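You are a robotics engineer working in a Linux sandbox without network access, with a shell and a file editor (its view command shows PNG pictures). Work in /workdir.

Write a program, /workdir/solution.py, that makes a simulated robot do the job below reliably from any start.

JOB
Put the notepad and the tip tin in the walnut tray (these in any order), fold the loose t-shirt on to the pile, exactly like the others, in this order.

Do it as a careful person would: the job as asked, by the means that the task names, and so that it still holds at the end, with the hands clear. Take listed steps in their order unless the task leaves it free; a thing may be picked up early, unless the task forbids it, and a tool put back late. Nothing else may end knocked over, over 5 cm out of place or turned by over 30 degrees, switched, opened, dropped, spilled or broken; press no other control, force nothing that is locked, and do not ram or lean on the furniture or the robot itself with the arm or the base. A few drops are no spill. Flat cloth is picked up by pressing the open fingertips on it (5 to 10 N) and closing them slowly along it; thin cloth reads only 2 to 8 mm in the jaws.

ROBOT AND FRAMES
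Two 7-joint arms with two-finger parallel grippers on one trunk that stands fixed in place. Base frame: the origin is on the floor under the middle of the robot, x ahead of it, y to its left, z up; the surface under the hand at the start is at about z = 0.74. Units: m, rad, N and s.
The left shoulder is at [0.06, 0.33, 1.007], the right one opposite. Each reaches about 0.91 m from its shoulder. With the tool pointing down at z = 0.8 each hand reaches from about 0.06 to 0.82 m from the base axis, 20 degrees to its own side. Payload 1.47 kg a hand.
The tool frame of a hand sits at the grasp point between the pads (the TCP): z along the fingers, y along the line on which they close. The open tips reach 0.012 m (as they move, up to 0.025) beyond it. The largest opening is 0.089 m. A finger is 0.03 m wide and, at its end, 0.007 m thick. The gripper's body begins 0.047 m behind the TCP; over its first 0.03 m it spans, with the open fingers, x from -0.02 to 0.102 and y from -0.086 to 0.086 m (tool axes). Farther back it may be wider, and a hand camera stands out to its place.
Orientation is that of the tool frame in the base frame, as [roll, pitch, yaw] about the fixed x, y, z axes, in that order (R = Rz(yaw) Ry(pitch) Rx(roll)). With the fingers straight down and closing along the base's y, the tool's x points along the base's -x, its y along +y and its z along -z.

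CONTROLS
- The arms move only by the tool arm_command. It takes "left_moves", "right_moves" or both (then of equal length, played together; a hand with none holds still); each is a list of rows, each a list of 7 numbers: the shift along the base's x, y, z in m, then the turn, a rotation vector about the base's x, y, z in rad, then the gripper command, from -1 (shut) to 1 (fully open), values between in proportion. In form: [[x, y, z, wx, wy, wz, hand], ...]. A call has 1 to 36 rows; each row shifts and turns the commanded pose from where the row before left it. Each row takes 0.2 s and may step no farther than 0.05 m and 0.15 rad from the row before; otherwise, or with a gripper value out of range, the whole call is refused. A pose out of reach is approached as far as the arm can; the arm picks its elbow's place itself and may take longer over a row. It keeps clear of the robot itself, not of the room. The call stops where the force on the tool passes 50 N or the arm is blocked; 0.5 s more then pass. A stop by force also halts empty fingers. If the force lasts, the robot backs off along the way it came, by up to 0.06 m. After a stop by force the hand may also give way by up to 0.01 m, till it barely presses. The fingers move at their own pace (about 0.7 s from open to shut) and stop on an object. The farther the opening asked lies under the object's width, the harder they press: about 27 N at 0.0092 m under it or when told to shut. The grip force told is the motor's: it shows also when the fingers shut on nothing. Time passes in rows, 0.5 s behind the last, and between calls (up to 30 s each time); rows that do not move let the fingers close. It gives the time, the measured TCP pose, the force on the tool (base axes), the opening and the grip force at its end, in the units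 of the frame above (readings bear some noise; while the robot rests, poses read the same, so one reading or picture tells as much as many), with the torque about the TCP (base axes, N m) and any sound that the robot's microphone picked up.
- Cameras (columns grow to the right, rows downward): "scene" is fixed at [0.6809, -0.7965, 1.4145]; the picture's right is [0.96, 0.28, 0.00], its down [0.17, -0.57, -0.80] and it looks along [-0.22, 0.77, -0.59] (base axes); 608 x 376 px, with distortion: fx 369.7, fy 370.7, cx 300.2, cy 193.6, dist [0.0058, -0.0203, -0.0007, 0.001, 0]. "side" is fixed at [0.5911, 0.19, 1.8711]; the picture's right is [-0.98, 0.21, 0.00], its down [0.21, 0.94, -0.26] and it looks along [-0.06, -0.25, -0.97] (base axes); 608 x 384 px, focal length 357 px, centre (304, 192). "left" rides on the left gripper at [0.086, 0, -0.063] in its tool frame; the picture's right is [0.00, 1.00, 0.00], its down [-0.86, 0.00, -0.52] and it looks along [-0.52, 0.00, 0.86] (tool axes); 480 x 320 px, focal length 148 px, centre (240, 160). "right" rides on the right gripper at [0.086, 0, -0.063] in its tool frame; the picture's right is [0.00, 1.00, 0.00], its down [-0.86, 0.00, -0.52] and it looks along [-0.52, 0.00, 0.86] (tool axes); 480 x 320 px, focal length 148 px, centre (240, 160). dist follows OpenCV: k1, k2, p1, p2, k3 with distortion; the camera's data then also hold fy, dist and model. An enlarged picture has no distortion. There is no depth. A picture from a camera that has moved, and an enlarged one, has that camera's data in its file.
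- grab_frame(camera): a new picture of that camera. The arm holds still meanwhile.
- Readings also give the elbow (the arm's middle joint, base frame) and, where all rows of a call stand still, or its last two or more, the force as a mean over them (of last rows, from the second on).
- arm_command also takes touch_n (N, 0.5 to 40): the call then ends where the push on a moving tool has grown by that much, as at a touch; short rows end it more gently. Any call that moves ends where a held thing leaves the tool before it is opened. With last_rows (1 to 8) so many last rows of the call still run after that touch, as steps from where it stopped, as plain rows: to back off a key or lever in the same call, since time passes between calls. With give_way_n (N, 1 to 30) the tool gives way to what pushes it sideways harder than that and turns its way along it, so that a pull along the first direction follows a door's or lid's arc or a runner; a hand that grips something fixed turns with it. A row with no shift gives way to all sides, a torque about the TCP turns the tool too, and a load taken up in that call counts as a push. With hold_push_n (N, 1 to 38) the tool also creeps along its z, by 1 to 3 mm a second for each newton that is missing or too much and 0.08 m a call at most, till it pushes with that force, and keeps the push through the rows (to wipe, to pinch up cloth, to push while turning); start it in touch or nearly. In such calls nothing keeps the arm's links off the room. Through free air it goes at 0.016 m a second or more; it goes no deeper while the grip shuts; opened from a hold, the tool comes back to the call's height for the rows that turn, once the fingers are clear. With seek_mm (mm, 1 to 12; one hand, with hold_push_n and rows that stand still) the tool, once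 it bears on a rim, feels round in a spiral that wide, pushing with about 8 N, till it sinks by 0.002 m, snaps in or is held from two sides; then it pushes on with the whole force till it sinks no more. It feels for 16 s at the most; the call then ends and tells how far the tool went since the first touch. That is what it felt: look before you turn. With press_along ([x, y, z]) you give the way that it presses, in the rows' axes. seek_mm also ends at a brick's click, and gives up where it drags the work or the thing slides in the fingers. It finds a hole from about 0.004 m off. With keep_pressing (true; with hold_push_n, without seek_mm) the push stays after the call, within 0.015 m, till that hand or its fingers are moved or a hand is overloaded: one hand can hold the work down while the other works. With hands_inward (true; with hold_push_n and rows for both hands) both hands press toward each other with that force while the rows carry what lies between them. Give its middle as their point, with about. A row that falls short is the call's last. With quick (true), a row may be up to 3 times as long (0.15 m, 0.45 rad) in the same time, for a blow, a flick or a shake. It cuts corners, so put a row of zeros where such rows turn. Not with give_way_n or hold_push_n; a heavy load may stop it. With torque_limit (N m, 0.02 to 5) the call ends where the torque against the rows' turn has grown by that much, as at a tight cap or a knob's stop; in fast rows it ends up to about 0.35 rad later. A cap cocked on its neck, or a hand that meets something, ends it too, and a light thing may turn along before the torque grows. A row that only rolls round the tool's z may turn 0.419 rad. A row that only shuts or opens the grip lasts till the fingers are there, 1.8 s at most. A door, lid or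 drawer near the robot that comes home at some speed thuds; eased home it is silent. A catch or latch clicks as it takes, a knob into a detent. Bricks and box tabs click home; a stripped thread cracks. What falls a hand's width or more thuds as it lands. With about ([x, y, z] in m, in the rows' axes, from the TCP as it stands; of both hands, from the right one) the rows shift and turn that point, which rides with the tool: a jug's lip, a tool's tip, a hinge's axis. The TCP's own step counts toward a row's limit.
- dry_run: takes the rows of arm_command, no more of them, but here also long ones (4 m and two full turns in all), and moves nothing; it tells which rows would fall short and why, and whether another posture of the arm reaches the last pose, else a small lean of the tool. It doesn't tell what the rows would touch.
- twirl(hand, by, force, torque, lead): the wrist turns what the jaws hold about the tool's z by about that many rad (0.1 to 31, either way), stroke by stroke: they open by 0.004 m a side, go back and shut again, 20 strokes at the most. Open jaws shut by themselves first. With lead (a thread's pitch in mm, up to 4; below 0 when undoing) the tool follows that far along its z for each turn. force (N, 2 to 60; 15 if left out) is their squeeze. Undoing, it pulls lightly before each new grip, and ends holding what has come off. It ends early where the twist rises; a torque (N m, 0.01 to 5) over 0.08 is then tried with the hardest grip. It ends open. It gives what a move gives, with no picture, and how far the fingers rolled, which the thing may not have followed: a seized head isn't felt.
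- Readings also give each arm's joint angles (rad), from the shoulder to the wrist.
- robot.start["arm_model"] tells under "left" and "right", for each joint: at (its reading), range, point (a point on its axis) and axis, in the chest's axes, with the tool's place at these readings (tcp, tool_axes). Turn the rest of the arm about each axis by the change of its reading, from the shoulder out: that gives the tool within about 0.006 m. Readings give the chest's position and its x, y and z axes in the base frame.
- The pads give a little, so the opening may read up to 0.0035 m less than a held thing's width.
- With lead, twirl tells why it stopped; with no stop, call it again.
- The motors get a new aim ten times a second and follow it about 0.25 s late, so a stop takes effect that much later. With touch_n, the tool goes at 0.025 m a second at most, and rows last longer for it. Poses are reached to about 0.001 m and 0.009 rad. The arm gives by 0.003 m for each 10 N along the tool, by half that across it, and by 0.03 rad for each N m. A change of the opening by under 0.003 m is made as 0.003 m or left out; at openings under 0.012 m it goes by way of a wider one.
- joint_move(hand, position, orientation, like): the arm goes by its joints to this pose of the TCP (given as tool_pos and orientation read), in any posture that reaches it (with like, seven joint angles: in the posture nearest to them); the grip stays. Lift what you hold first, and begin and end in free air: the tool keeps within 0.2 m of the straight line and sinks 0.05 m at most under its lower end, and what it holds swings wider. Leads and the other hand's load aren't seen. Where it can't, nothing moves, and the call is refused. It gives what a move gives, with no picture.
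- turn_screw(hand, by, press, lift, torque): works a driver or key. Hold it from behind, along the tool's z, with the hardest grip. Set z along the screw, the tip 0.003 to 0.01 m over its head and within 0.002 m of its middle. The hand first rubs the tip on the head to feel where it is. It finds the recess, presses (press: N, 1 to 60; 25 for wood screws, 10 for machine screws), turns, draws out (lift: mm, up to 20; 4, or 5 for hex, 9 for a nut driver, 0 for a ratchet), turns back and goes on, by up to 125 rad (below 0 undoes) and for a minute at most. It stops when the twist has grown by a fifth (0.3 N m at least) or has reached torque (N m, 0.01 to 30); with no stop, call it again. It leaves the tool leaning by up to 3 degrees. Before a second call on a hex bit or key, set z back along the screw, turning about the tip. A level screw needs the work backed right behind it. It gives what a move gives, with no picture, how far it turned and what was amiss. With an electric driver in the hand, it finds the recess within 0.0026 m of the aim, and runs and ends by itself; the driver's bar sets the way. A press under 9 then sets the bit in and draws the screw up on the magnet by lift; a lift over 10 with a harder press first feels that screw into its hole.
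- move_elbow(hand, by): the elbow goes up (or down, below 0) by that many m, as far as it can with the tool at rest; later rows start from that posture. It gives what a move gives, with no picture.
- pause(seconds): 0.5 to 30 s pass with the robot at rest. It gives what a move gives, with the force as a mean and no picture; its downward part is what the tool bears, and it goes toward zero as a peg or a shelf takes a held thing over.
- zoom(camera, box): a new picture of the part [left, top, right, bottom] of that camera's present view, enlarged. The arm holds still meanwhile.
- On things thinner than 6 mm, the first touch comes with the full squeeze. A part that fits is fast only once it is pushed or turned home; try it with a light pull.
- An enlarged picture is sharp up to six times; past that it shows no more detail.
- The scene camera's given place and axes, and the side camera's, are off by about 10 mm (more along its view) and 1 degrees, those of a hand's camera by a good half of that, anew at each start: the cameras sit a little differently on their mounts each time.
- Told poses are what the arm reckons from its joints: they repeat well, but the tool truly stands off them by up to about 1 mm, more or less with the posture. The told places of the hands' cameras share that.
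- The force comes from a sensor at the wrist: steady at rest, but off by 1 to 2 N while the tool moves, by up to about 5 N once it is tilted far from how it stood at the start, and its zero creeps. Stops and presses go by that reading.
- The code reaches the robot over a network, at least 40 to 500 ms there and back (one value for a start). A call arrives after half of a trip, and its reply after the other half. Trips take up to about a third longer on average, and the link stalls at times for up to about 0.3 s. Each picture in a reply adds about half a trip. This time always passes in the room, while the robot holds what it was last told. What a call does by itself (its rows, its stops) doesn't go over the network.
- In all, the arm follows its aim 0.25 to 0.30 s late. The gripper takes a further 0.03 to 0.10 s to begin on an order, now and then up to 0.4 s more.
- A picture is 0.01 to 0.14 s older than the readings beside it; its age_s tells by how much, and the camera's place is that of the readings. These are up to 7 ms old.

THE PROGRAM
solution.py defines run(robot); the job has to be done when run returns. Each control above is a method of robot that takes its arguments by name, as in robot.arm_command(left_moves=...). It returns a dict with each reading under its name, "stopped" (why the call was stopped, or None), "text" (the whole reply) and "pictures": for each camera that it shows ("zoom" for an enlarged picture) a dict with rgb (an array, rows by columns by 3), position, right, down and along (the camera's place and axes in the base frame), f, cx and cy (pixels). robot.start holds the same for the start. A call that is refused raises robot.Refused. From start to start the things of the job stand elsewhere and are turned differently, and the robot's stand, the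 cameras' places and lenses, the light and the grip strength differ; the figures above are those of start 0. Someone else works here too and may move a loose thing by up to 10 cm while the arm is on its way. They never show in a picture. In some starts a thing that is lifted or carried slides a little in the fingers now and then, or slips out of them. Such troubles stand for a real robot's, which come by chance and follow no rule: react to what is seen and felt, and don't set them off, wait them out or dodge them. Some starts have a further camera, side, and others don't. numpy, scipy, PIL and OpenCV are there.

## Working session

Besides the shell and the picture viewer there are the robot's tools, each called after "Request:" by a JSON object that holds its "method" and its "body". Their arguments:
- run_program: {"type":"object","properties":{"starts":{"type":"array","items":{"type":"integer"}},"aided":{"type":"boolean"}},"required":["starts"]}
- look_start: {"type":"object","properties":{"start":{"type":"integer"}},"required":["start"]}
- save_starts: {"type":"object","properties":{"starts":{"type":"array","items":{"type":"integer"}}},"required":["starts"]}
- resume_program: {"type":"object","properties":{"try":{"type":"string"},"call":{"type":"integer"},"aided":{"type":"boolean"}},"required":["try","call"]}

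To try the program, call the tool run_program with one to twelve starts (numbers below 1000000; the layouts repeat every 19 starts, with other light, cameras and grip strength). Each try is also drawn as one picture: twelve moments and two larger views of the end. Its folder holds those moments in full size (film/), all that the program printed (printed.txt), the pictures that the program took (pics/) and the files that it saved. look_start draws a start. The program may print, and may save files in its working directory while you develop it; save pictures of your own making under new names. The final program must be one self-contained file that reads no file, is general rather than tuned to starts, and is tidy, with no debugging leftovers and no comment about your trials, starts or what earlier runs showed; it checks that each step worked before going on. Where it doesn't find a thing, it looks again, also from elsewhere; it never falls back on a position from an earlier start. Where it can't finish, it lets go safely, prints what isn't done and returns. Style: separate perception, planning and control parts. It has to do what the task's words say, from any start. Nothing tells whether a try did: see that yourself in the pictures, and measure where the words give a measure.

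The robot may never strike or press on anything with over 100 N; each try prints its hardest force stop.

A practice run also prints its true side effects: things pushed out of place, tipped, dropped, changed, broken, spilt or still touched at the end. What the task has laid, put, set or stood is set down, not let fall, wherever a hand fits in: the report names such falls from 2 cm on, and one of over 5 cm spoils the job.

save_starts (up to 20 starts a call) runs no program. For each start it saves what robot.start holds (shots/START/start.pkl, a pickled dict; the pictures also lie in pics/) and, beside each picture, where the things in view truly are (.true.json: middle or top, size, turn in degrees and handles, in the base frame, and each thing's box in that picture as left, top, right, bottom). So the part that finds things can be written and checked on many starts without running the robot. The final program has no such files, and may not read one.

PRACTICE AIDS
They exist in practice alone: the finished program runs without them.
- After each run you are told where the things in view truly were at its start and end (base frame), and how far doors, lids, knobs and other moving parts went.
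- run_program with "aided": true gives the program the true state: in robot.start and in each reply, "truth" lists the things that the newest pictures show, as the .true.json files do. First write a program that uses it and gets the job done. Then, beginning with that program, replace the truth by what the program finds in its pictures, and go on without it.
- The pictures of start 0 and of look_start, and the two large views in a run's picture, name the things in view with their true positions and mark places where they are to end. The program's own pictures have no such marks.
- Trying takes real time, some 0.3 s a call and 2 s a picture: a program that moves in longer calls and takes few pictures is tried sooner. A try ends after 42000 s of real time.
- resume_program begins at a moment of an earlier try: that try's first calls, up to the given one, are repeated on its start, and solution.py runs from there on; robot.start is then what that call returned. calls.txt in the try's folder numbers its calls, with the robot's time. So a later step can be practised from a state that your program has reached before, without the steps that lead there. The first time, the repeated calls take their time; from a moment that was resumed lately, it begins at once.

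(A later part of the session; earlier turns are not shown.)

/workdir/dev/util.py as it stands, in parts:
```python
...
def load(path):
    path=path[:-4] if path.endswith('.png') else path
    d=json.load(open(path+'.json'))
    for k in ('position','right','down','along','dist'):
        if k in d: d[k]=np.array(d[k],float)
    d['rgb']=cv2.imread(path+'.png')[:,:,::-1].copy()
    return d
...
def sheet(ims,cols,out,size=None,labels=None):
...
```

```bash
cd /workdir; ls; ls dev runs | head -120; cat dev/util.py; cat dev/lib0.py; cat dev/mk.sh
```

```text
dev
pics
runs
shots
solution.py
start0
tmp
dev:
e1.py
e10.py
e11.py
e2.py
e3.py
e4.py
e5.py
e6.py
e7.py
e8.py
e9.py
lib0.py
mk.sh
util.py

runs:
002_start0
003_start0
003_start1
003_start7
003_start9
004_start0
004_start1
004_start11
004_start4
004_start7
004_start9
005_start0
005_start1
005_start11
005_start4
005_start7
005_start9
006_start0
006_start1
006_start11
006_start13
006_start4
006_start5
006_start7
006_start9
007_start7
008_start7
009_start7
010_start7
011_start7
012_start7
013_start0
013_start1
013_start10
013_start12
013_start14
013_start16
013_start17
013_start18
013_start3
013_start5
013_start6
013_start8
import json, cv2, numpy as np, glob, os
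def load(path):
    path=path[:-4] if path.endswith('.png') else path
    d=json.load(open(path+'.json'))
    for k in ('position','right','down','along','dist'):
        if k in d: d[k]=np.array(d[k],float)
    d['rgb']=cv2.imread(path+'.png')[:,:,::-1].copy()
    return d
def proj(p,P):
    q=np.asarray(P,float)-p['position']
    x,y,z=q@p['right'],q@p['down'],q@p['along']
    z=np.where(z>1e-3,z,np.nan)
    x,y=x/z,y/z
    if 'dist' in p:
        k1,k2,p1,p2,k3=p['dist']; r2=x*x+y*y; g=1+k1*r2+k2*r2**2+k3*r2**3
        x,y=x*g+2*p1*x*y+p2*(r2+2*x*x), y*g+p1*(r2+2*y*y)+2*p2*x*y
        x=np.where(r2<1.5,x,np.nan)
    return np.stack([p['cx']+p['f']*x,p['cy']+p.get('fy',p['f'])*y],-1)
def ortho(p,z=0.74,x=(0.1,1.2),y=(-0.7,1.3),res=0.002,grid=True):
    X,Y=np.meshgrid(np.arange(x[1],x[0],-res),np.arange(y[1],y[0],-res),indexing='ij')
    uv=np.nan_to_num(proj(p,np.stack([X,Y,np.full_like(X,z)],-1)),nan=-10).astype(np.float32)-0.5
    im=cv2.remap(p['rgb'][:,:,::-1],uv[...,0],uv[...,1],cv2.INTER_LINEAR)
    if grid:
        for a in np.arange(np.ceil(x[0]*10),x[1]*10+.01)/10:
            r=int(round((x[1]-a)/res)); cv2.putText(im,f'{a:.1f}',(0,r+4),0,0.4,(255,255,0),1)
            for b in np.arange(np.ceil(y[0]*10),y[1]*10+.01)/10:
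                c=int(round((y[1]-b)/res)); cv2.circle(im,(c,r),1,(255,255,0),-1)
        for b in np.arange(np.ceil(y[0]*10),y[1]*10+.01)/10:
            cv2.putText(im,f'{b:.1f}',(int((y[1]-b)/res)-10,12),0,0.4,(255,255,0),1)
    return im
def sheet(ims,cols,out,size=None,labels=None):
    ims=[cv2.imread(i) if isinstance(i,str) else i for i in ims]
    size=size or (ims[0].shape[1],ims[0].shape[0])
    res=[]
    for k,i in enumerate(ims):
        s=min(size[0]/i.shape[1],size[1]/i.shape[0])
        j=cv2.resize(i,(int(i.shape[1]*s),int(i.shape[0]*s)),interpolation=cv2.INTER_AREA)
        c=np.zeros((size[1],size[0],3),np.uint8); c[:j.shape[0],:j.shape[1]]=j
        if labels: cv2.putText(c,str(labels[k]),(3,size[1]-6),0,0.5,(0,255,0),1)
        res.append(c)
    while len(res)%cols: res.append(np.zeros_like(res[0]))
    cv2.imwrite(out,np.vstack([np.hstack(res[i:i+cols]) for i in range(0,len(res),cols)]))
import time, json
import cv2
import numpy as np
from scipy.spatial.transform import Rotation as Rot

HANDS = ('left', 'right')
UP = np.array([0.0, 0.0, 1.0])
DOWN = np.diag([1.0, -1.0, -1.0])
ZT = 0.74
T0 = time.time()
LOG = open('log.txt', 'w')
def log(*a, **k): print(*a, file=LOG, flush=True)

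def unit(v):
    v = np.asarray(v, float)
    return v / max(np.linalg.norm(v), 1e-9)

def aim(yaw=0.0, lean=0.0, towards=None):
    towards = yaw if towards is None else towards
    axis = np.array([np.sin(towards), -np.cos(towards), 0.0])
    return (Rot.from_rotvec(axis * lean) * Rot.from_euler('z', yaw)).as_matrix() @ DOWN

class Chain:
    def __init__(self, model, chest):
        self.at = np.array(model['at']); self.range = np.array(model['range'])
        self.point = np.array(model['point']) + chest
        self.axis = np.array([unit(a) for a in model['axis']])
        self.tcp = np.array(model['tcp']) + chest
        self.axes = Rot.from_matrix(np.array(model['tool_axes']).T).as_matrix()
        self.shoulder = self.point[0]
    def forward(self, q):
        R, t = np.eye(3), np.zeros(3)
        pts, axs = [], []
        turns = Rot.from_rotvec(self.axis * (q - self.at)[:, None]).as_matrix()
        for p, a, T in zip(self.point, self.axis, turns):
            pts.append(R @ p + t); axs.append(R @ a)
            t = t + R @ (p - T @ p); R = R @ T
        return R @ self.tcp + t, R @ self.axes, np.array(pts), np.array(axs)
    def solve(self, pos, R, q=None):
        s = self.axis[0][2]
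        d = pos - R[:, 2] * 0.247 - self.shoulder
        rest = np.array([s * np.arctan2(d[1], d[0]), 0.0, 0, 1.3, 0, 1.0, 0])
        q = rest.copy() if q is None else np.array(q, float)
        for i in range(80):
            p, Rq, pts, axs = self.forward(q)
            e = np.r_[pos - p, 0.3 * Rot.from_matrix(R @ Rq.T).as_rotvec()]
            J = np.vstack([np.cross(axs, p - pts).T, 0.3 * axs.T])
            Jp = J.T @ np.linalg.inv(J @ J.T + 1e-3 * np.eye(6))
            pull = (rest - q) * np.array([.3, 0, .3, 0, .05, 0, 0]) * (i < 55)
            dq = Jp @ e + pull - Jp @ (J @ pull)
            q = np.clip(q + dq * min(1, 0.3 / max(abs(dq).max(), 1e-9)), self.range[:, 0] + .02, self.range[:, 1] - .02)
        return q, np.linalg.norm(e)

class Bot:
    def __init__(self, robot):
        self.robot = robot
        self.now = dict(robot.start)
        chest = np.array([0, 0, 1.007])
        self.chain = {h: Chain(MODEL[h], chest) for h in HANDS}
        self.grip = {h: (1.0 if self.now[h + '_width'] > 0.085 else -1.0 if self.now[h + '_gripper_force'] > 5 else self.now[h + '_width'] / 0.089 * 2 - 1) for h in HANDS}
    def note(self, r, tag=''):
        self.now.update(r)
        odd = [l for l in r['text'].split('\n') if 'reach' in l or 'short' in l or 'stop' in l or 'sound' in l or 'left the' in l]
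        log(f"[{time.time()-T0:.0f}s t={r.get('t')}] {tag}", r['stopped'] or '', *odd,
              *[f"| {h[0]} {np.round(self.pos(h),3).tolist()} w{self.now[h+'_width']:.4f} f{self.now[h+'_ft_force']}" for h in HANDS], flush=True)
        return r
    def pos(self, h): return np.array(self.now[h + '_tool_pos'])
    def rot(self, h): return Rot.from_euler('xyz', self.now[h + '_orientation']).as_matrix()
    def q(self, h): return np.array(self.now[h + '_joint angles'])
    def rows(self, paths, step, turn):
        cur = {h: [self.pos(h), self.rot(h), self.grip[h]] for h in paths}
        rows = {h: [] for h in paths}
        for k in range(max(len(p) for p in paths.values())):
            legs = {}
            for h, path in paths.items():
                w = list(path[min(k, len(path) - 1)]) + [None, None]
                w = [c if v is None else v for c, v in zip(cur[h], w)]
                legs[h] = (np.array(w[0]) - cur[h][0], Rot.from_matrix(w[1] @ cur[h][1].T).as_rotvec(), w[2])
                cur[h] = [np.array(w[0], float), w[1], w[2]]
            n = max(1, *[int(np.ceil(max(np.linalg.norm(d) / step, np.linalg.norm(a) / turn))) for d, a, _ in legs.values()])
            for h, (d, a, g) in legs.items():
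                rows[h] += [[*map(float, d / n), *map(float, a / n), float(g)]] * n
        return rows
    def move(self, paths, step=0.049, turn=0.148, tag='move', rest=0, **kw):
        rows = self.rows(paths, step, turn)
        if step > 0.05: kw['quick'] = True
        for h in rows: rows[h] += [[0, 0, 0, 0, 0, 0, rows[h][-1][6]]] * rest
        n = len(next(iter(rows.values())))
        for i in range(0, n, 36):
            r = self.note(self.robot.arm_command(**{h + '_moves': v[i:i + 36] for h, v in rows.items()}, **kw), tag)
            for h in rows: self.grip[h] = rows[h][i:i + 36][-1][6]
            if r['stopped']: break
        return r
    def swing(self, h, pos, R):
        q, e = self.chain[h].solve(np.array(pos), R)
        r = self.note(self.robot.joint_move(hand=h, position=list(map(float, pos)), orientation=Rot.from_matrix(R).as_euler('xyz').tolist(), like=q.tolist()), 'swing')
        return r
    def look(self, cam, box=None):
        r = self.robot.grab_frame(camera=cam) if box is None else self.robot.zoom(camera=cam, box=box)
        self.now['truth'] = r.get('truth')
        return r['pictures'][cam if box is None else 'zoom']
    def shirt(self):
        for t in self.now.get('truth') or []:
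            if t['name'] == 'staff t-shirt':
                log('   truth', {k: t[k] for k in ('own_corners', 'neck', 'lies_open', 'top_z')}); return t
def opening(w): return w / 0.089 * 2 - 1
MODEL={'left': {'at': [0.68155, -0.29147, -0.25883, 2.15182, -0.07697, 1.27322, -2.68606], 'range': [[-3.05433, 3.05433], [-2.02458, 2.05949], [-3.05433, 3.05433], [-0.05236, 3.15905], [-3.05433, 3.05433], [-1.65806, 3.10669], [-3.05433, 3.05433]], 'point': [[0.06, 0.33, 0.0], [0.06, 0.33, 0.0], [-0.0054, 0.383, 0.2806], [0.0408, 0.3629, 0.2952], [0.3578, 0.2141, 0.2686], [0.3578, 0.2141, 0.2686], [0.426, 0.1807, 0.1715]], 'axis': [[0.0, 0.0, -1.0], [0.63, 0.7766, 0.0], [0.2231, -0.181, -0.9578], [0.4186, 0.9052, -0.0736], [-0.8584, 0.4208, 0.2935], [0.4402, 0.8979, 0.0], [0.0003, -0.0001, 1.0]], 'slides': [False, False, False, False, False, False, False], 'tcp': [0.426, 0.1807, 0.0217], 'tool_axes': [[-1.0, 0.0002, 0.0003], [0.0002, 1.0, 0.0001], [-0.0003, 0.0001, -1.0]]}, 'right': {'at': [1.00636, -0.4112, -0.34296, 2.00922, -0.13474, 1.52158, -2.44521], 'range': [[-3.05433, 3.05433], [-2.02458, 2.05949], [-3.05433, 3.05433], [-0.05236, 3.15905], [-3.05433, 3.05433], [-1.65806, 3.10669], [-3.05433, 3.05433]], 'point': [[0.06, -0.33, 0.0], [0.06, -0.33, 0.0], [-0.0026, -0.4289, 0.2686], [0.0365, -0.4001, 0.2883], [0.3085, -0.1862, 0.3485], [0.3085, -0.1862, 0.3485], [0.3668, -0.1374, 0.2516]], 'axis': [[0.0, 0.0, 1.0], [-0.8449, 0.5349, 0.0], [-0.2138, -0.3377, 0.9166], [-0.6308, 0.7642, 0.1344], [0.7662, 0.6408, -0.0483], [-0.6416, 0.7671, 0.0002], [0.0005, 0.0007, -1.0]], 'slides': [False, False, False, False, False, False, False], 'tcp': [0.3669, -0.1373, 0.1018], 'tool_axes': [[-1.0, -0.0001, -0.0005], [-0.0001, 1.0, 0.0007], [0.0005, 0.0007, -1.0]]}}

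def which(robot, table):
    c = [t for t in robot.start['truth'] if t['name'] == 'staff t-shirt'][0]['centre']
    return min(table, key=lambda s: np.linalg.norm(np.array(HEAPS[s]) - c[:2]))
HEAPS={0: [0.502, 0.355], 1: [0.551, 0.187], 2: [0.54, 0.253], 3: [0.605, 0.286], 4: [0.512, 0.356], 5: [0.451, 0.334], 6: [0.59, 0.159], 7: [0.454, 0.269], 8: [0.601, 0.444], 9: [0.471, 0.375], 10: [0.455, 0.106], 11: [0.5, 0.273], 12: [0.399, 0.314], 13: [0.472, 0.293], 14: [0.511, 0.594], 15: [0.473, 0.314], 16: [0.407, 0.252], 17: [0.401, 0.6], 18: [0.556, 0.291]}

RES = 0.002
XS = np.arange(1.2, 0.1, -RES); YS = np.arange(1.25, -0.65, -RES)
GX, GY = np.meshgrid(XS, YS, indexing='ij')
def project(p, P):
    q = np.asarray(P, float) - p['position']
    x, y, z = q @ p['right'], q @ p['down'], q @ p['along']
    z = np.where(z > 1e-3, z, 1e-9)
    return np.stack([p['cx'] + p['f'] * x / z, p['cy'] + p['f'] * y / z], -1)
def top_view(p, z=ZT):
    uv = np.clip(project(p, np.stack([GX, GY, np.full_like(GX, z)], -1)), -10, 5000).astype(np.float32) - 0.5
    return cv2.remap(p['rgb'], uv[..., 0], uv[..., 1], cv2.INTER_LINEAR)
def redness(rgb):
    im = cv2.GaussianBlur(rgb.astype(np.float32), (0, 0), 1.0) + 6
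    r, g, b = im[..., 0], im[..., 1], im[..., 2]
    return (r - g) / (r + g) - (g - b) / (g + b)
def cloth(top, ymin=-9):
    m = ((redness(top) > 0.13) & (GY > ymin)).astype(np.uint8)
    m = cv2.morphologyEx(m, cv2.MORPH_OPEN, np.ones((3, 3)))
    n, lab, st, _ = cv2.connectedComponentsWithStats(m)
    return lab == 1 + np.argmax(st[1:, 4])
def save(name, rgb): cv2.imwrite(name + '.png', np.ascontiguousarray(rgb[:, :, ::-1]))
def reach_lean(h, p, margin=0.02):
    s = np.array([0.06, 0.33 if h == 'left' else -0.33, 1.007])
    d = np.array(p) - s; r = np.hypot(*d[:2]); az = np.arctan2(d[1], d[0])
    best = None
    for t in np.arange(0, 2.3, 0.05):
        w = np.hypot(r - 0.247 * np.sin(t) - 0.076 * np.cos(t), d[2] + 0.247 * np.cos(t) - 0.076 * np.sin(t))
        if w < 0.649 - margin: return az, t
        if best is None or w < best[0]: best = (w, t)
    log('unreachable', h, p, best)
    return az, best[1]
def pose(h, p, yaw=0.0, margin=0.03):
    az, t = reach_lean(h, p, margin)
    return (np.array(p, float), aim(yaw, t, az))
def pinch(b, ws, F=7, n=5):
    b.note(b.robot.arm_command(**{h + '_moves': [[0, 0, 0, 0, 0, 0, opening(w)]] + [[0, 0, 0, 0, 0, 0, float(g)] for g in np.linspace(opening(w), -1, n + 1)[1:]] for h, w in ws.items()}, hold_push_n=F), 'pinch')
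    for h in ws: b.grip[h] = -1
from scipy import ndimage
def cpose(h, p, margin=0.03, yaw=None):
    az, t = reach_lean(h, p, margin)
    return (np.array(p, float), aim(np.clip(az, -0.9, 0.9) if yaw is None else yaw, t, az))
def first(b, robot):
    T = {t['name']: t for t in robot.start['truth']}
    sh = T['staff t-shirt']
    c = np.array(sh['centre']); k = np.array(sh['own_corners'][1])
    yp = T['notepad']['centre'][1] + 0.11
    x0 = T['walnut tray'].get('top', T['walnut tray'].get('centre'))[0] - 0.53
    d = unit((k - c)[:2]); a = np.arctan2(d[1], d[0])
    p = k[:2] - d * 0.02
    b.swing('right', [x0 + 0.15, yp - 0.05, 1.1], aim(0.5, 0.35))
    b.swing('left', [*p, 0.9], aim(a))
    b.move({'left': [([*p, 0.88], None, opening(0.05)), ([*p, 0.769],)]})
    pinch(b, {'left': 0.05})
    x = x0 + 0.2
    yt = yp + 0.14
    b.move({'left': [([*p, 0.85],), cpose('left', [x, yt + 0.1, 1.3]), cpose('left', [x, yt + 0.05, 1.62]), cpose('left', [x, yt, 1.55])]}, step=0.08, turn=0.25)
    b.move({'left': [cpose('left', [x, yt + 0.58, 0.98])]})
    top = top_view(b.look('right'), 0.75); b.shirt()
    m = cloth(top, yp + 0.03); save('t1', top)
    inner = ndimage.distance_transform_edt(m) * RES > 0.018
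    i = np.argmin(np.where(inner, GY, 9)); p = np.array([GX.flat[i], GY.flat[i]]); log('tip', p)
    az, t = reach_lean('right', [*p, 0.765])
    R = aim(az if t > 0.2 else np.pi / 2, t, az)
    b.move({'right': [([*p, 0.84], R, opening(0.06))]}, step=0.12, turn=0.4)
    b.move({'right': [([*p, 0.769],)]})
    pinch(b, {'right': 0.06})
    return x0, yp
def stretch(b, more):
    l, r = b.pos('left'), b.pos('right'); d = unit(l - r)
    b.move({'left': [(l + d * more / 2,)], 'right': [(r - d * more / 2,)]}, touch_n=2.5, step=0.005, tag='stretch')
    L = np.linalg.norm(b.pos('left') - b.pos('right')); log('L', L)
    return L
def release(b, hands, w=0.06):
    b.move({h: [(None, None, opening(w))] for h in hands}, tag='open')
    b.move({h: [(b.pos(h) - b.rot(h)[:, 2] * 0.05 + [0, 0, 0.05],)] for h in hands}, tag='back')
def overview(b, x0, y, name):
    b.move({'right': [([0.4, -0.3, 1.15], aim(0.3, 0.3), 1)], 'left': [([x0 + 0.1, y, 1.28], aim(0, 0.5), 1)]}, step=0.14, turn=0.4)
    save(name, top_view(b.look('left', [80, 0, 400, 213]), 0.745)); return b.shirt()
def grab(b, pts, w=0.05, yaws={}, F=7, zc=0.769):
    Rs = {}
    for h, p in pts.items():
        az, t = reach_lean(h, [*p, 0.765], 0.015)
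        Rs[h] = aim(az if t > 0.15 or h not in yaws else yaws[h], t, az)
    b.move({h: [([*p, 0.86], Rs[h], opening(w))] for h, p in pts.items()}, step=0.12, turn=0.4)
    b.move({h: [([*p, zc],)] for h, p in pts.items()})
    pinch(b, {h: w for h in pts}, F)
#!/bin/bash
cat /workdir/dev/lib0.py "$@" > /workdir/solution.py
```

```bash
cd /workdir; for e in e4 e5 e8 e9 e10 e11; do echo "#### $e"; cat dev/$e.py; done
```

```text
#### e4
def run(robot):
    b = Bot(robot)
    V = {0: 0.049, 1: 0.049, 7: 0.08, 9: 0.08, 4: 0.035, 11: 0.049, 5: 0.049, 13: 0.08, 16: 0.035, 10: 0.049}
    s = which(robot, V); step = V[s]; log(s, V[s]); turn = 0.3 if step > 0.05 else 0.148
    x0, yp = first(b, robot)
    yr = yp + 0.03
    xa, xb = x0 + 0.07, x0 + 0.44
    b.move({'right': [(b.pos('right') + [0, 0, 0.06],), cpose('right', [xa, yr, 1.25])], 'left': [(None,), cpose('left', [xa, yr + 0.71, 1.25])]}, step=0.07, turn=0.25)
    L = stretch(b, 0.14) - 0.015
    b.move({'right': [cpose('right', [xa, yr, 1.17]), cpose('right', [xb, yr, 0.80])], 'left': [cpose('left', [xa, yr + L, 1.17]), cpose('left', [xb, yr + L, 0.80])]}, step=step, turn=turn)
    release(b, ['right'])
    b.move({'right': [([x0 + 0.1, yr + 0.15, 1.2], aim(0.5, 0.5), 1)]}, step=0.14, turn=0.4)
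    save('t2', top_view(b.look('right'), 0.745)); t = b.shirt()
    n, S = np.array(t['neck'][:2]), np.array(t['own_corners'][2][:2])
    e = unit(S - n); o = np.array([e[1], -e[0]])
    p = n + e * 0.205 + o * -0.0
    grab(b, {'right': p})
    xa, xb = x0 + 0.05, min(x0 + 0.55, 0.8)
    yr = yp + 0.14
    b.move({'right': [(b.pos('right') + [0, 0, 0.06],), cpose('right', [xa + 0.1, yr, 1.38])], 'left': [(b.pos('left') + [0, 0, 0.06],), cpose('left', [xa + 0.1, yr + 0.48, 1.38])]}, step=0.07, turn=0.25)
    L = stretch(b, 0.14) - 0.01
    b.look('scene'); b.shirt()
    b.move({'right': [cpose('right', [xa, yr, 1.31]), cpose('right', [xb, yr, 0.80])], 'left': [cpose('left', [xa, yr + L, 1.31]), cpose('left', [xb, yr + L, 0.80])]}, step=step, turn=turn)
    release(b, HANDS)
    t = overview(b, x0, yr + 0.26, 't3')
    H, S = np.array(t['own_corners'][0][:2]), np.array(t['own_corners'][3][:2])
    c = np.array(t['centre'][:2])
    pl, pr = H + unit(c - H) * 0.03, S + unit(c - S) * 0.025
    pl[0] = max(pl[0], x0 + 0.02); pr[0] = max(pr[0], x0 + 0.02)
    grab(b, {'left': pl, 'right': pr})
    yr = yp + 0.17
    D = np.linalg.norm(pl - pr) - 0.04
    b.move({'right': [(b.pos('right') + [0, 0, 0.06],), cpose('right', [xa + 0.1, yr, 1.48])], 'left': [(b.pos('left') + [0, 0, 0.06],), cpose('left', [xa + 0.1, yr + D, 1.48])]}, step=0.07, turn=0.25)
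    L = stretch(b, 0.14) - 0.01
    b.look('scene'); b.shirt()
    xa = x0 - 0.02; xb = min(x0 + 0.62, 0.84)
    b.move({'right': [cpose('right', [xa, yr, 1.42]), cpose('right', [xb, yr, 0.80])], 'left': [cpose('left', [xa, yr + L, 1.42]), cpose('left', [xb, yr + L, 0.80])]}, step=step, turn=turn)
    release(b, HANDS)
    t = overview(b, x0, yr + 0.22, 't4')
#### e5
def run(robot):
    b = Bot(robot)
    x0, yp = 0.28, -0.06
    b.look('right'); t = b.shirt()
    n, S = np.array(t['neck'][:2]), np.array(t['own_corners'][2][:2])
    e = unit(S - n); o = np.array([e[1], -e[0]])
    if o @ (np.array(t['centre'][:2]) - n) > 0: o = -o
    p = n + e * 0.152 + o * 0.022
    v = o * np.cos(0.35) - e * np.sin(0.35)
    yaw = np.arctan2(-v[1], -v[0]); log('p', p, 'yaw', yaw)
    grab(b, {'right': p}, w=0.04, yaws={'right': yaw})
    xa, xf = 0.21, 0.81
    yr = yp + 0.10
    R = lambda p: cpose('right', p, yaw=np.pi / 2)
    b.move({'right': [(b.pos('right') + [0, 0, 0.06],), R([xa + 0.1, yr, 1.32])], 'left': [(b.pos('left') + [0, 0, 0.06],), cpose('left', [xa + 0.1, yr + 0.53, 1.42])]}, step=0.07, turn=0.25)
    L = stretch(b, 0.14) - 0.008
    b.look('scene'); b.shirt()
    D = np.sqrt(L * L - 0.1 ** 2)
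    b.move({'right': [R([xa, yr, 1.32]), R([xa, yr, 1.20]), R([xf - 0.1, yr, 0.86]), R([xf, yr, 0.785]), R([xf, yr, 0.785])],
            'left': [cpose('left', [xa, yr + D, 1.42]), cpose('left', [xa, yr + D, 1.30]), cpose('left', [xf - 0.05, yr + D, 0.945]), cpose('left', [xf + 0.04, yr + D, 0.87]), cpose('left', [xf - 0.09, yr + D, 0.785])]}, step=0.049, turn=0.148)
    b.look('scene'); b.look('left'); b.look('right')
    release(b, HANDS, 0.04)
    t = overview(b, x0, yr + 0.26, 't3')
#### e8
def run(robot):
    b = Bot(robot)
    x0, yp = 0.28, -0.06
    yr = yp + 0.10
    L = 0.597 - 0.01
    R = lambda p: cpose('right', p, yaw=np.pi / 2)
    Lp = lambda p: cpose('left', p)
    D = np.sqrt(L * L - 0.06 ** 2)
    xs, xn = 0.80, x0 + 0.08
    b.move({'right': [R([0.55, yr, 1.33]), R([xs, yr, 1.30])], 'left': [Lp([0.55, yr + D, 1.40]), Lp([xs, yr + D, 1.36])]}, step=0.07, turn=0.25)
    b.move({'right': [R([xs - 0.03, yr, 1.17]), R([xn + 0.24, yr, 0.97]), R([xn + 0.03, yr, 0.795]), R([xn, yr, 0.785])],
            'left': [Lp([xs - 0.03, yr + D, 1.23]), Lp([xn + 0.21, yr + D, 1.01]), Lp([xn - 0.02, yr + D, 0.81]), Lp([xn - 0.055, yr + D, 0.785])]})
    b.look('scene')
    release(b, HANDS, 0.04)
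    t = overview(b, x0, yr + 0.26, 't3')
    b.look('scene', [170, 50, 450, 230])
#### e9
def things(b):
    b.look('scene'); T = {t['name']: t for t in b.now['truth']}
    tr = np.array(T['walnut tray']['top'][:2])
    for name, dy, w, zg, zb in (('notepad', 0.042, 0.055, 0.804, 0.779), ('tip tin', -0.047, 0.05, 0.812, 0.779)):
        t = T[name]; c = np.array(t['centre'][:2]); log(t)
        a = np.radians(-74 + 90) if name == 'notepad' else 0.0
        goal = tr + [0, dy]
        az, lean = reach_lean('right', [*goal, 0.77], 0.025)
        b.move({'right': [([*c, 0.88], aim(a, lean, a), opening(w + 0.02))]}, step=0.12, turn=0.4)
        b.move({'right': [([*c, zg],)]})
        b.move({'right': [(None, None, opening(w - 0.006))]})
        zt = zg - zb + 0.744
        b.move({'right': [([*c, 0.86],), ([*goal, 0.86], aim(0, lean, 0)), ([*goal, zt + 0.008],)]})
        b.move({'right': [([*goal, zt - 0.006],)]}, touch_n=3, step=0.004)
        b.move({'right': [(None, None, opening(w + 0.012))]})
        b.move({'right': [([*goal, 0.87],)]})
    b.look('right')
def tuck(b, A, n, name):
    n = np.array(n)
    grab(b, A, w=0.04, yaws={'right': np.pi / 2, 'left': np.pi / 2})
    path = [(0.0, 0.80), (0.06, 0.92), (0.20, 1.01), (0.17, 0.96), (0.02, 0.81), (-0.015, 0.782)]
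    b.move({h: [cpose(h, [*(A[h] + n * s), z], yaw=np.pi / 2) for s, z in path[:3]] for h in HANDS})
    b.look('scene', [170, 30, 450, 210])
    b.move({h: [cpose(h, [*(A[h] + n * s), z], yaw=np.pi / 2) for s, z in path[3:]] for h in HANDS})
    release(b, HANDS, 0.04)
    overview(b, 0.28, 0.3, name)
def run(robot):
    b = Bot(robot)
    things(b)
    tuck(b, {'right': np.array([0.36, 0.047]), 'left': np.array([0.353, 0.655])}, [1, 0], 'v1')
    tuck(b, {'right': np.array([0.497 + 0.135 - 0.01, 0.042]), 'left': np.array([0.478 + 0.125 - 0.01, 0.65])}, [-1, 0], 'v2')
    b.look('scene', [170, 50, 450, 230])
#### e10
def things(b):
    b.look('scene'); T = {t['name']: t for t in b.now['truth']}
    tr = np.array(T['walnut tray']['top'][:2])
    for name, dy, w, zg, zb in (('notepad', 0.042, 0.055, 0.804, 0.779),):
        t = T[name]; c = np.array(t['centre'][:2]); log(t)
        a = np.radians(-74 + 90) if name == 'notepad' else 0.0
        goal = tr + [0, dy]
        az, lean = reach_lean('right', [*goal, 0.77], 0.025)
        b.move({'right': [([*c, 0.88], aim(a, lean, a), opening(w + 0.02))]}, step=0.12, turn=0.4)
        b.move({'right': [([*c, zg],)]})
        b.move({'right': [(None, None, opening(w - 0.006))]})
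        zt = zg - zb + 0.744
        b.move({'right': [([*c, 0.86],), ([*goal, 0.86], aim(0, lean, 0)), ([*goal, zt + 0.008],)]})
        b.move({'right': [([*goal, zt - 0.006],)]}, touch_n=3, step=0.004)
        b.move({'right': [(None, None, opening(w + 0.012))]})
        b.move({'right': [([*goal, 0.87],)]})
    b.look('right')

def run(robot):
    b = Bot(robot)
    things(b)
    A = {'left': (0.585, 0.347), 'right': (0.395, 0.347)}
    b.move({'left': [([*A['left'], 0.86], aim(0), opening(0.05))], 'right': [cpose('right', [*A['right'], 0.86], 0.02, yaw=0.35) + (opening(0.05),)]}, step=0.12, turn=0.4)
    b.move({'left': [([*A['left'], 0.772],)], 'right': [cpose('right', [*A['right'], 0.774], 0.015, yaw=0.35)]})
    log(b.rot('right')[:, 2])
    pinch(b, {'left': 0.05, 'right': 0.05}, 8)
    W = 0.19
    def both(x, y, z, a):
        d = W / 2 * np.array([np.cos(a), np.sin(a)])
        return {'left': cpose('left', [x + d[0], y + d[1], z], yaw=a), 'right': cpose('right', [x - d[0], y - d[1], z], yaw=0.35 + a * 0.78)}
    def go(pts, **kw):
        P = [both(*p) for p in pts]
        b.move({h: [p[h] for p in P] for h in HANDS}, **kw)
    go([(0.49, 0.347, 0.85, 0), (0.49, 0.30, 1.05, 0.1), (0.50, 0.22, 1.19, 0.5)])
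    W = stretch(b, 0.04) - 0.003
    b.look('scene', [150, 0, 450, 200]); b.shirt()
    a = np.pi / 2 + 0.05; c = np.array([0.515, -0.204]); e = np.array([np.cos(0.05), np.sin(0.05)])
    at = lambda s, z: (*(c + e * s), z, a)
    go([(0.58, 0.0, 1.19, a), at(0.21, 1.18)], rest=2)
    b.look('scene'); b.shirt()
    go([at(0.185, 1.13), at(-0.11, 0.86), at(-0.165, 0.83)])
    b.look('scene')
    release(b, HANDS, 0.04)
    b.move({'left': [([0.4, 0.35, 1.2], aim(0, 0.3), 1)], 'right': [([0.42, -0.2, 1.2], aim(0, 0.5), 1)]}, step=0.14, turn=0.4)
    b.look('right', [100, 20, 380, 207]); b.shirt()
    b.move({'right': [([0.3, -0.35, 1.3], aim(0, 0.5), 1)]}, step=0.14, turn=0.4)
    b.look('scene', [190, 190, 410, 340])
#### e11
import pickle
def run(robot):
    b = Bot(robot); out = []
    def shot(h, tag, box=[80, 0, 400, 213]):
        p = b.look(h, box); out.append((h, tag, dict(p), b.now['truth'], b.pos(h), b.rot(h)))
    park = {'left': ([0.36, 0.36, 1.3], aim(0, 0.5)), 'right': ([0.36, -0.30, 1.3], aim(0, 0.5))}
    for h in ('right', 'left'): b.swing(h, *park[h])
    for h in HANDS: shot(h, 'park'); shot(h, 'wide', None)
    T = {t['name']: t for _, _, _, tr, _, _ in out for t in tr}
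    c = np.array(T['tip tin']['centre'])
    for h in HANDS:
        s = np.array([0.06, 0.33 if h == 'left' else -0.33]); az = np.arctan2(*(c[:2] - s)[::-1])
        for lean, dist, roll in ((0.6, 0.5, 0), (0.4, 0.36, 0.9), (0.4, 0.36, -0.9), (0.8, 0.24, 0)):
            R = aim(az + roll, lean, az)
            b.move({h: [(c - R[:, 2] * dist, R)]}, step=0.14, turn=0.4)
            shot(h, 'cal')
        b.move({h: [park[h]]}, step=0.14, turn=0.4)
    k = np.array(T['staff t-shirt']['centre'])
    b.move({'left': [([k[0] - 0.14, k[1] + 0.05, 1.2], aim(0, 0.35))]}, step=0.14, turn=0.4)
    shot('left', 'heap')
    pickle.dump(out, open('shots.pkl', 'wb'))
```

```bash
cd /workdir; cat > tmp/v1.py <<'E'
import pickle, sys, json
sys.path.insert(0,'dev')
from util import *
S=pickle.load(open('runs/013_start0/shots.pkl','rb'))
for h,tag,p,tr,pos,R in S[:1]:
    print(h,tag,{k:(v if k!='rgb' else v.shape) for k,v in p.items()})
    for t in tr: print(t)
ims=[s[2]['rgb'][:,:,::-1] for s in S]
sheet(ims,4,'tmp/a.png',size=(480,320),labels=[s[0]+s[1] for s in S])
print([ (s[2]['rgb'].shape) for s in S])
E
python3 tmp/v1.py
```

```text
left park {'position': array([0.4051, 0.3598, 1.3967]), 'right': array([ 0.0021, -1.    ,  0.0026]), 'down': array([-0.9991, -0.002 ,  0.0429]), 'along': array([-0.0429, -0.0026, -0.9991]), 'f': 221.7, 'cx': 240.0, 'cy': 240.0, 'age_s': 0.039, 'rgb': (320, 480, 3)}
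{'name': 'notepad', 'centre': [0.392, -0.128, 0.787], 'size': [0.055, 0.09, 0.016], 'yaw': -78.0, 'tilt': 0, 'foot_top_z': [0.779, 0.795]}
{'name': 'walnut tray', 'top': [0.76, -0.24, 0.744], 'size': [0.192, 0.122], 'yaw': -90.0}
{'name': 'tip tin', 'centre': [0.499, -0.213, 0.797], 'size': [0.05, 0.05, 0.036], 'yaw': -92.0, 'tilt': 0, 'foot_top_z': [0.779, 0.815]}
{'name': 'staff t-shirt', 'centre': [0.502, 0.355, 0.784], 'corners': [[0.621, 0.449, 0.747], [0.464, 0.491, 0.748], [0.383, 0.324, 0.776], [0.571, 0.248, 0.748]], 'top_z': 0.857, 'own_corners': [[0.535, 0.293, 0.741], [0.464, 0.491, 0.748], [0.542, 0.425, 0.741], [0.545, 0.385, 0.741]], 'lies_open': 0.14, 'neck': [0.548, 0.444, 0.741]}
[(320, 480, 3), (320, 480, 3), (320, 480, 3), (320, 480, 3), (320, 480, 3), (320, 480, 3), (320, 480, 3), (320, 480, 3), (320, 480, 3), (320, 480, 3), (320, 480, 3), (320, 480, 3), (320, 480, 3)]
```

View /workdir/tmp/a.png

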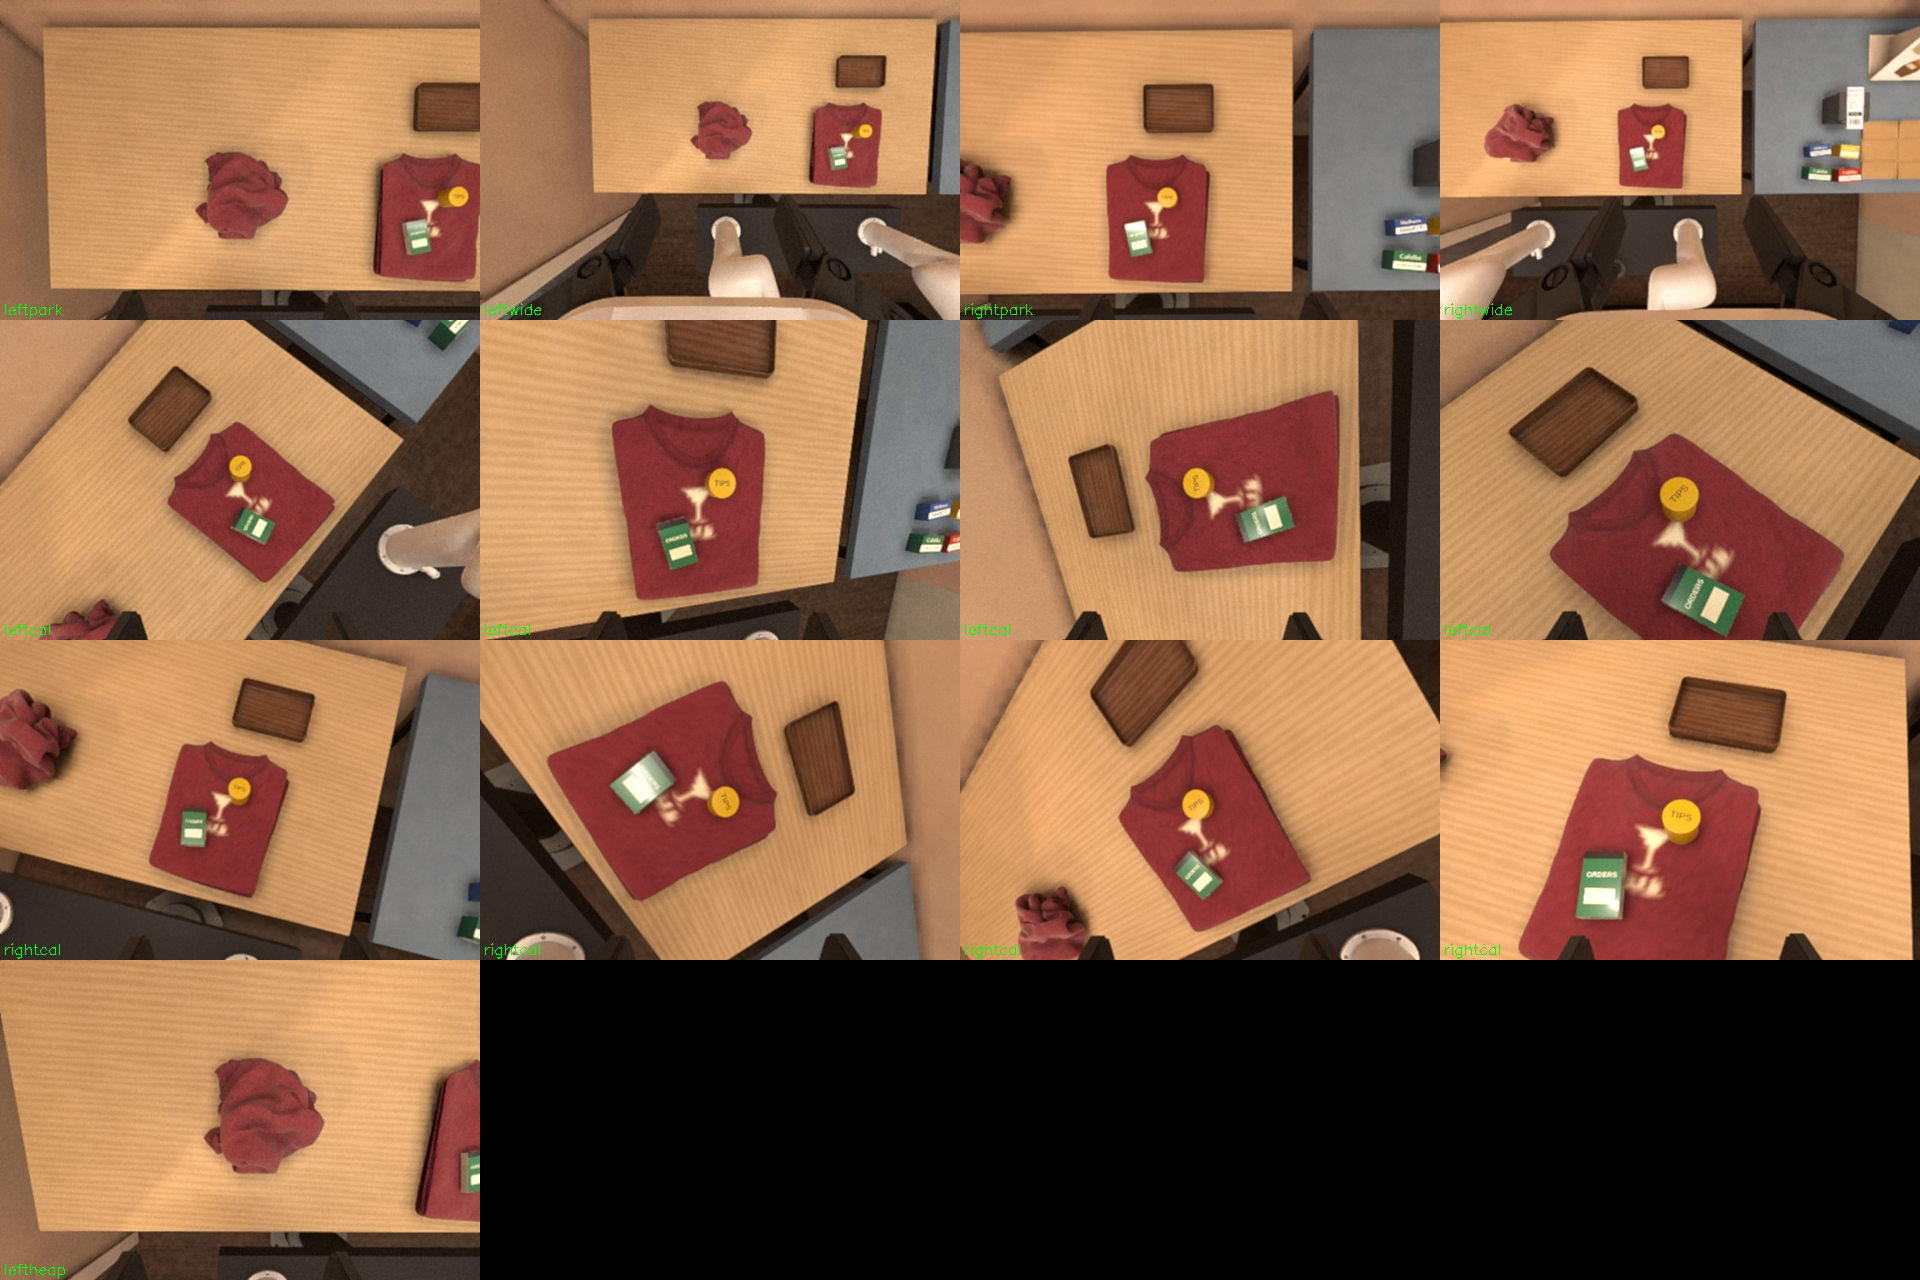

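```bash
cd /workdir; cat > tmp/v1.py <<'E'
import pickle, sys, json
sys.path.insert(0,'dev')
from util import *
ims=[];lab=[]
for s in (0,1,3,5,6,8,10,12,14,16,17,18):
    S=pickle.load(open(f'runs/013_start{s}/shots.pkl','rb'))
    ims+= [S[1][2]['rgb'][:,:,::-1], S[2][2]['rgb'][:,:,::-1]]; lab+=[s,s]
sheet(ims,4,'tmp/a.png',size=(420,280),labels=lab)
E
python3 tmp/v1.py
```

```text
(no output)
```

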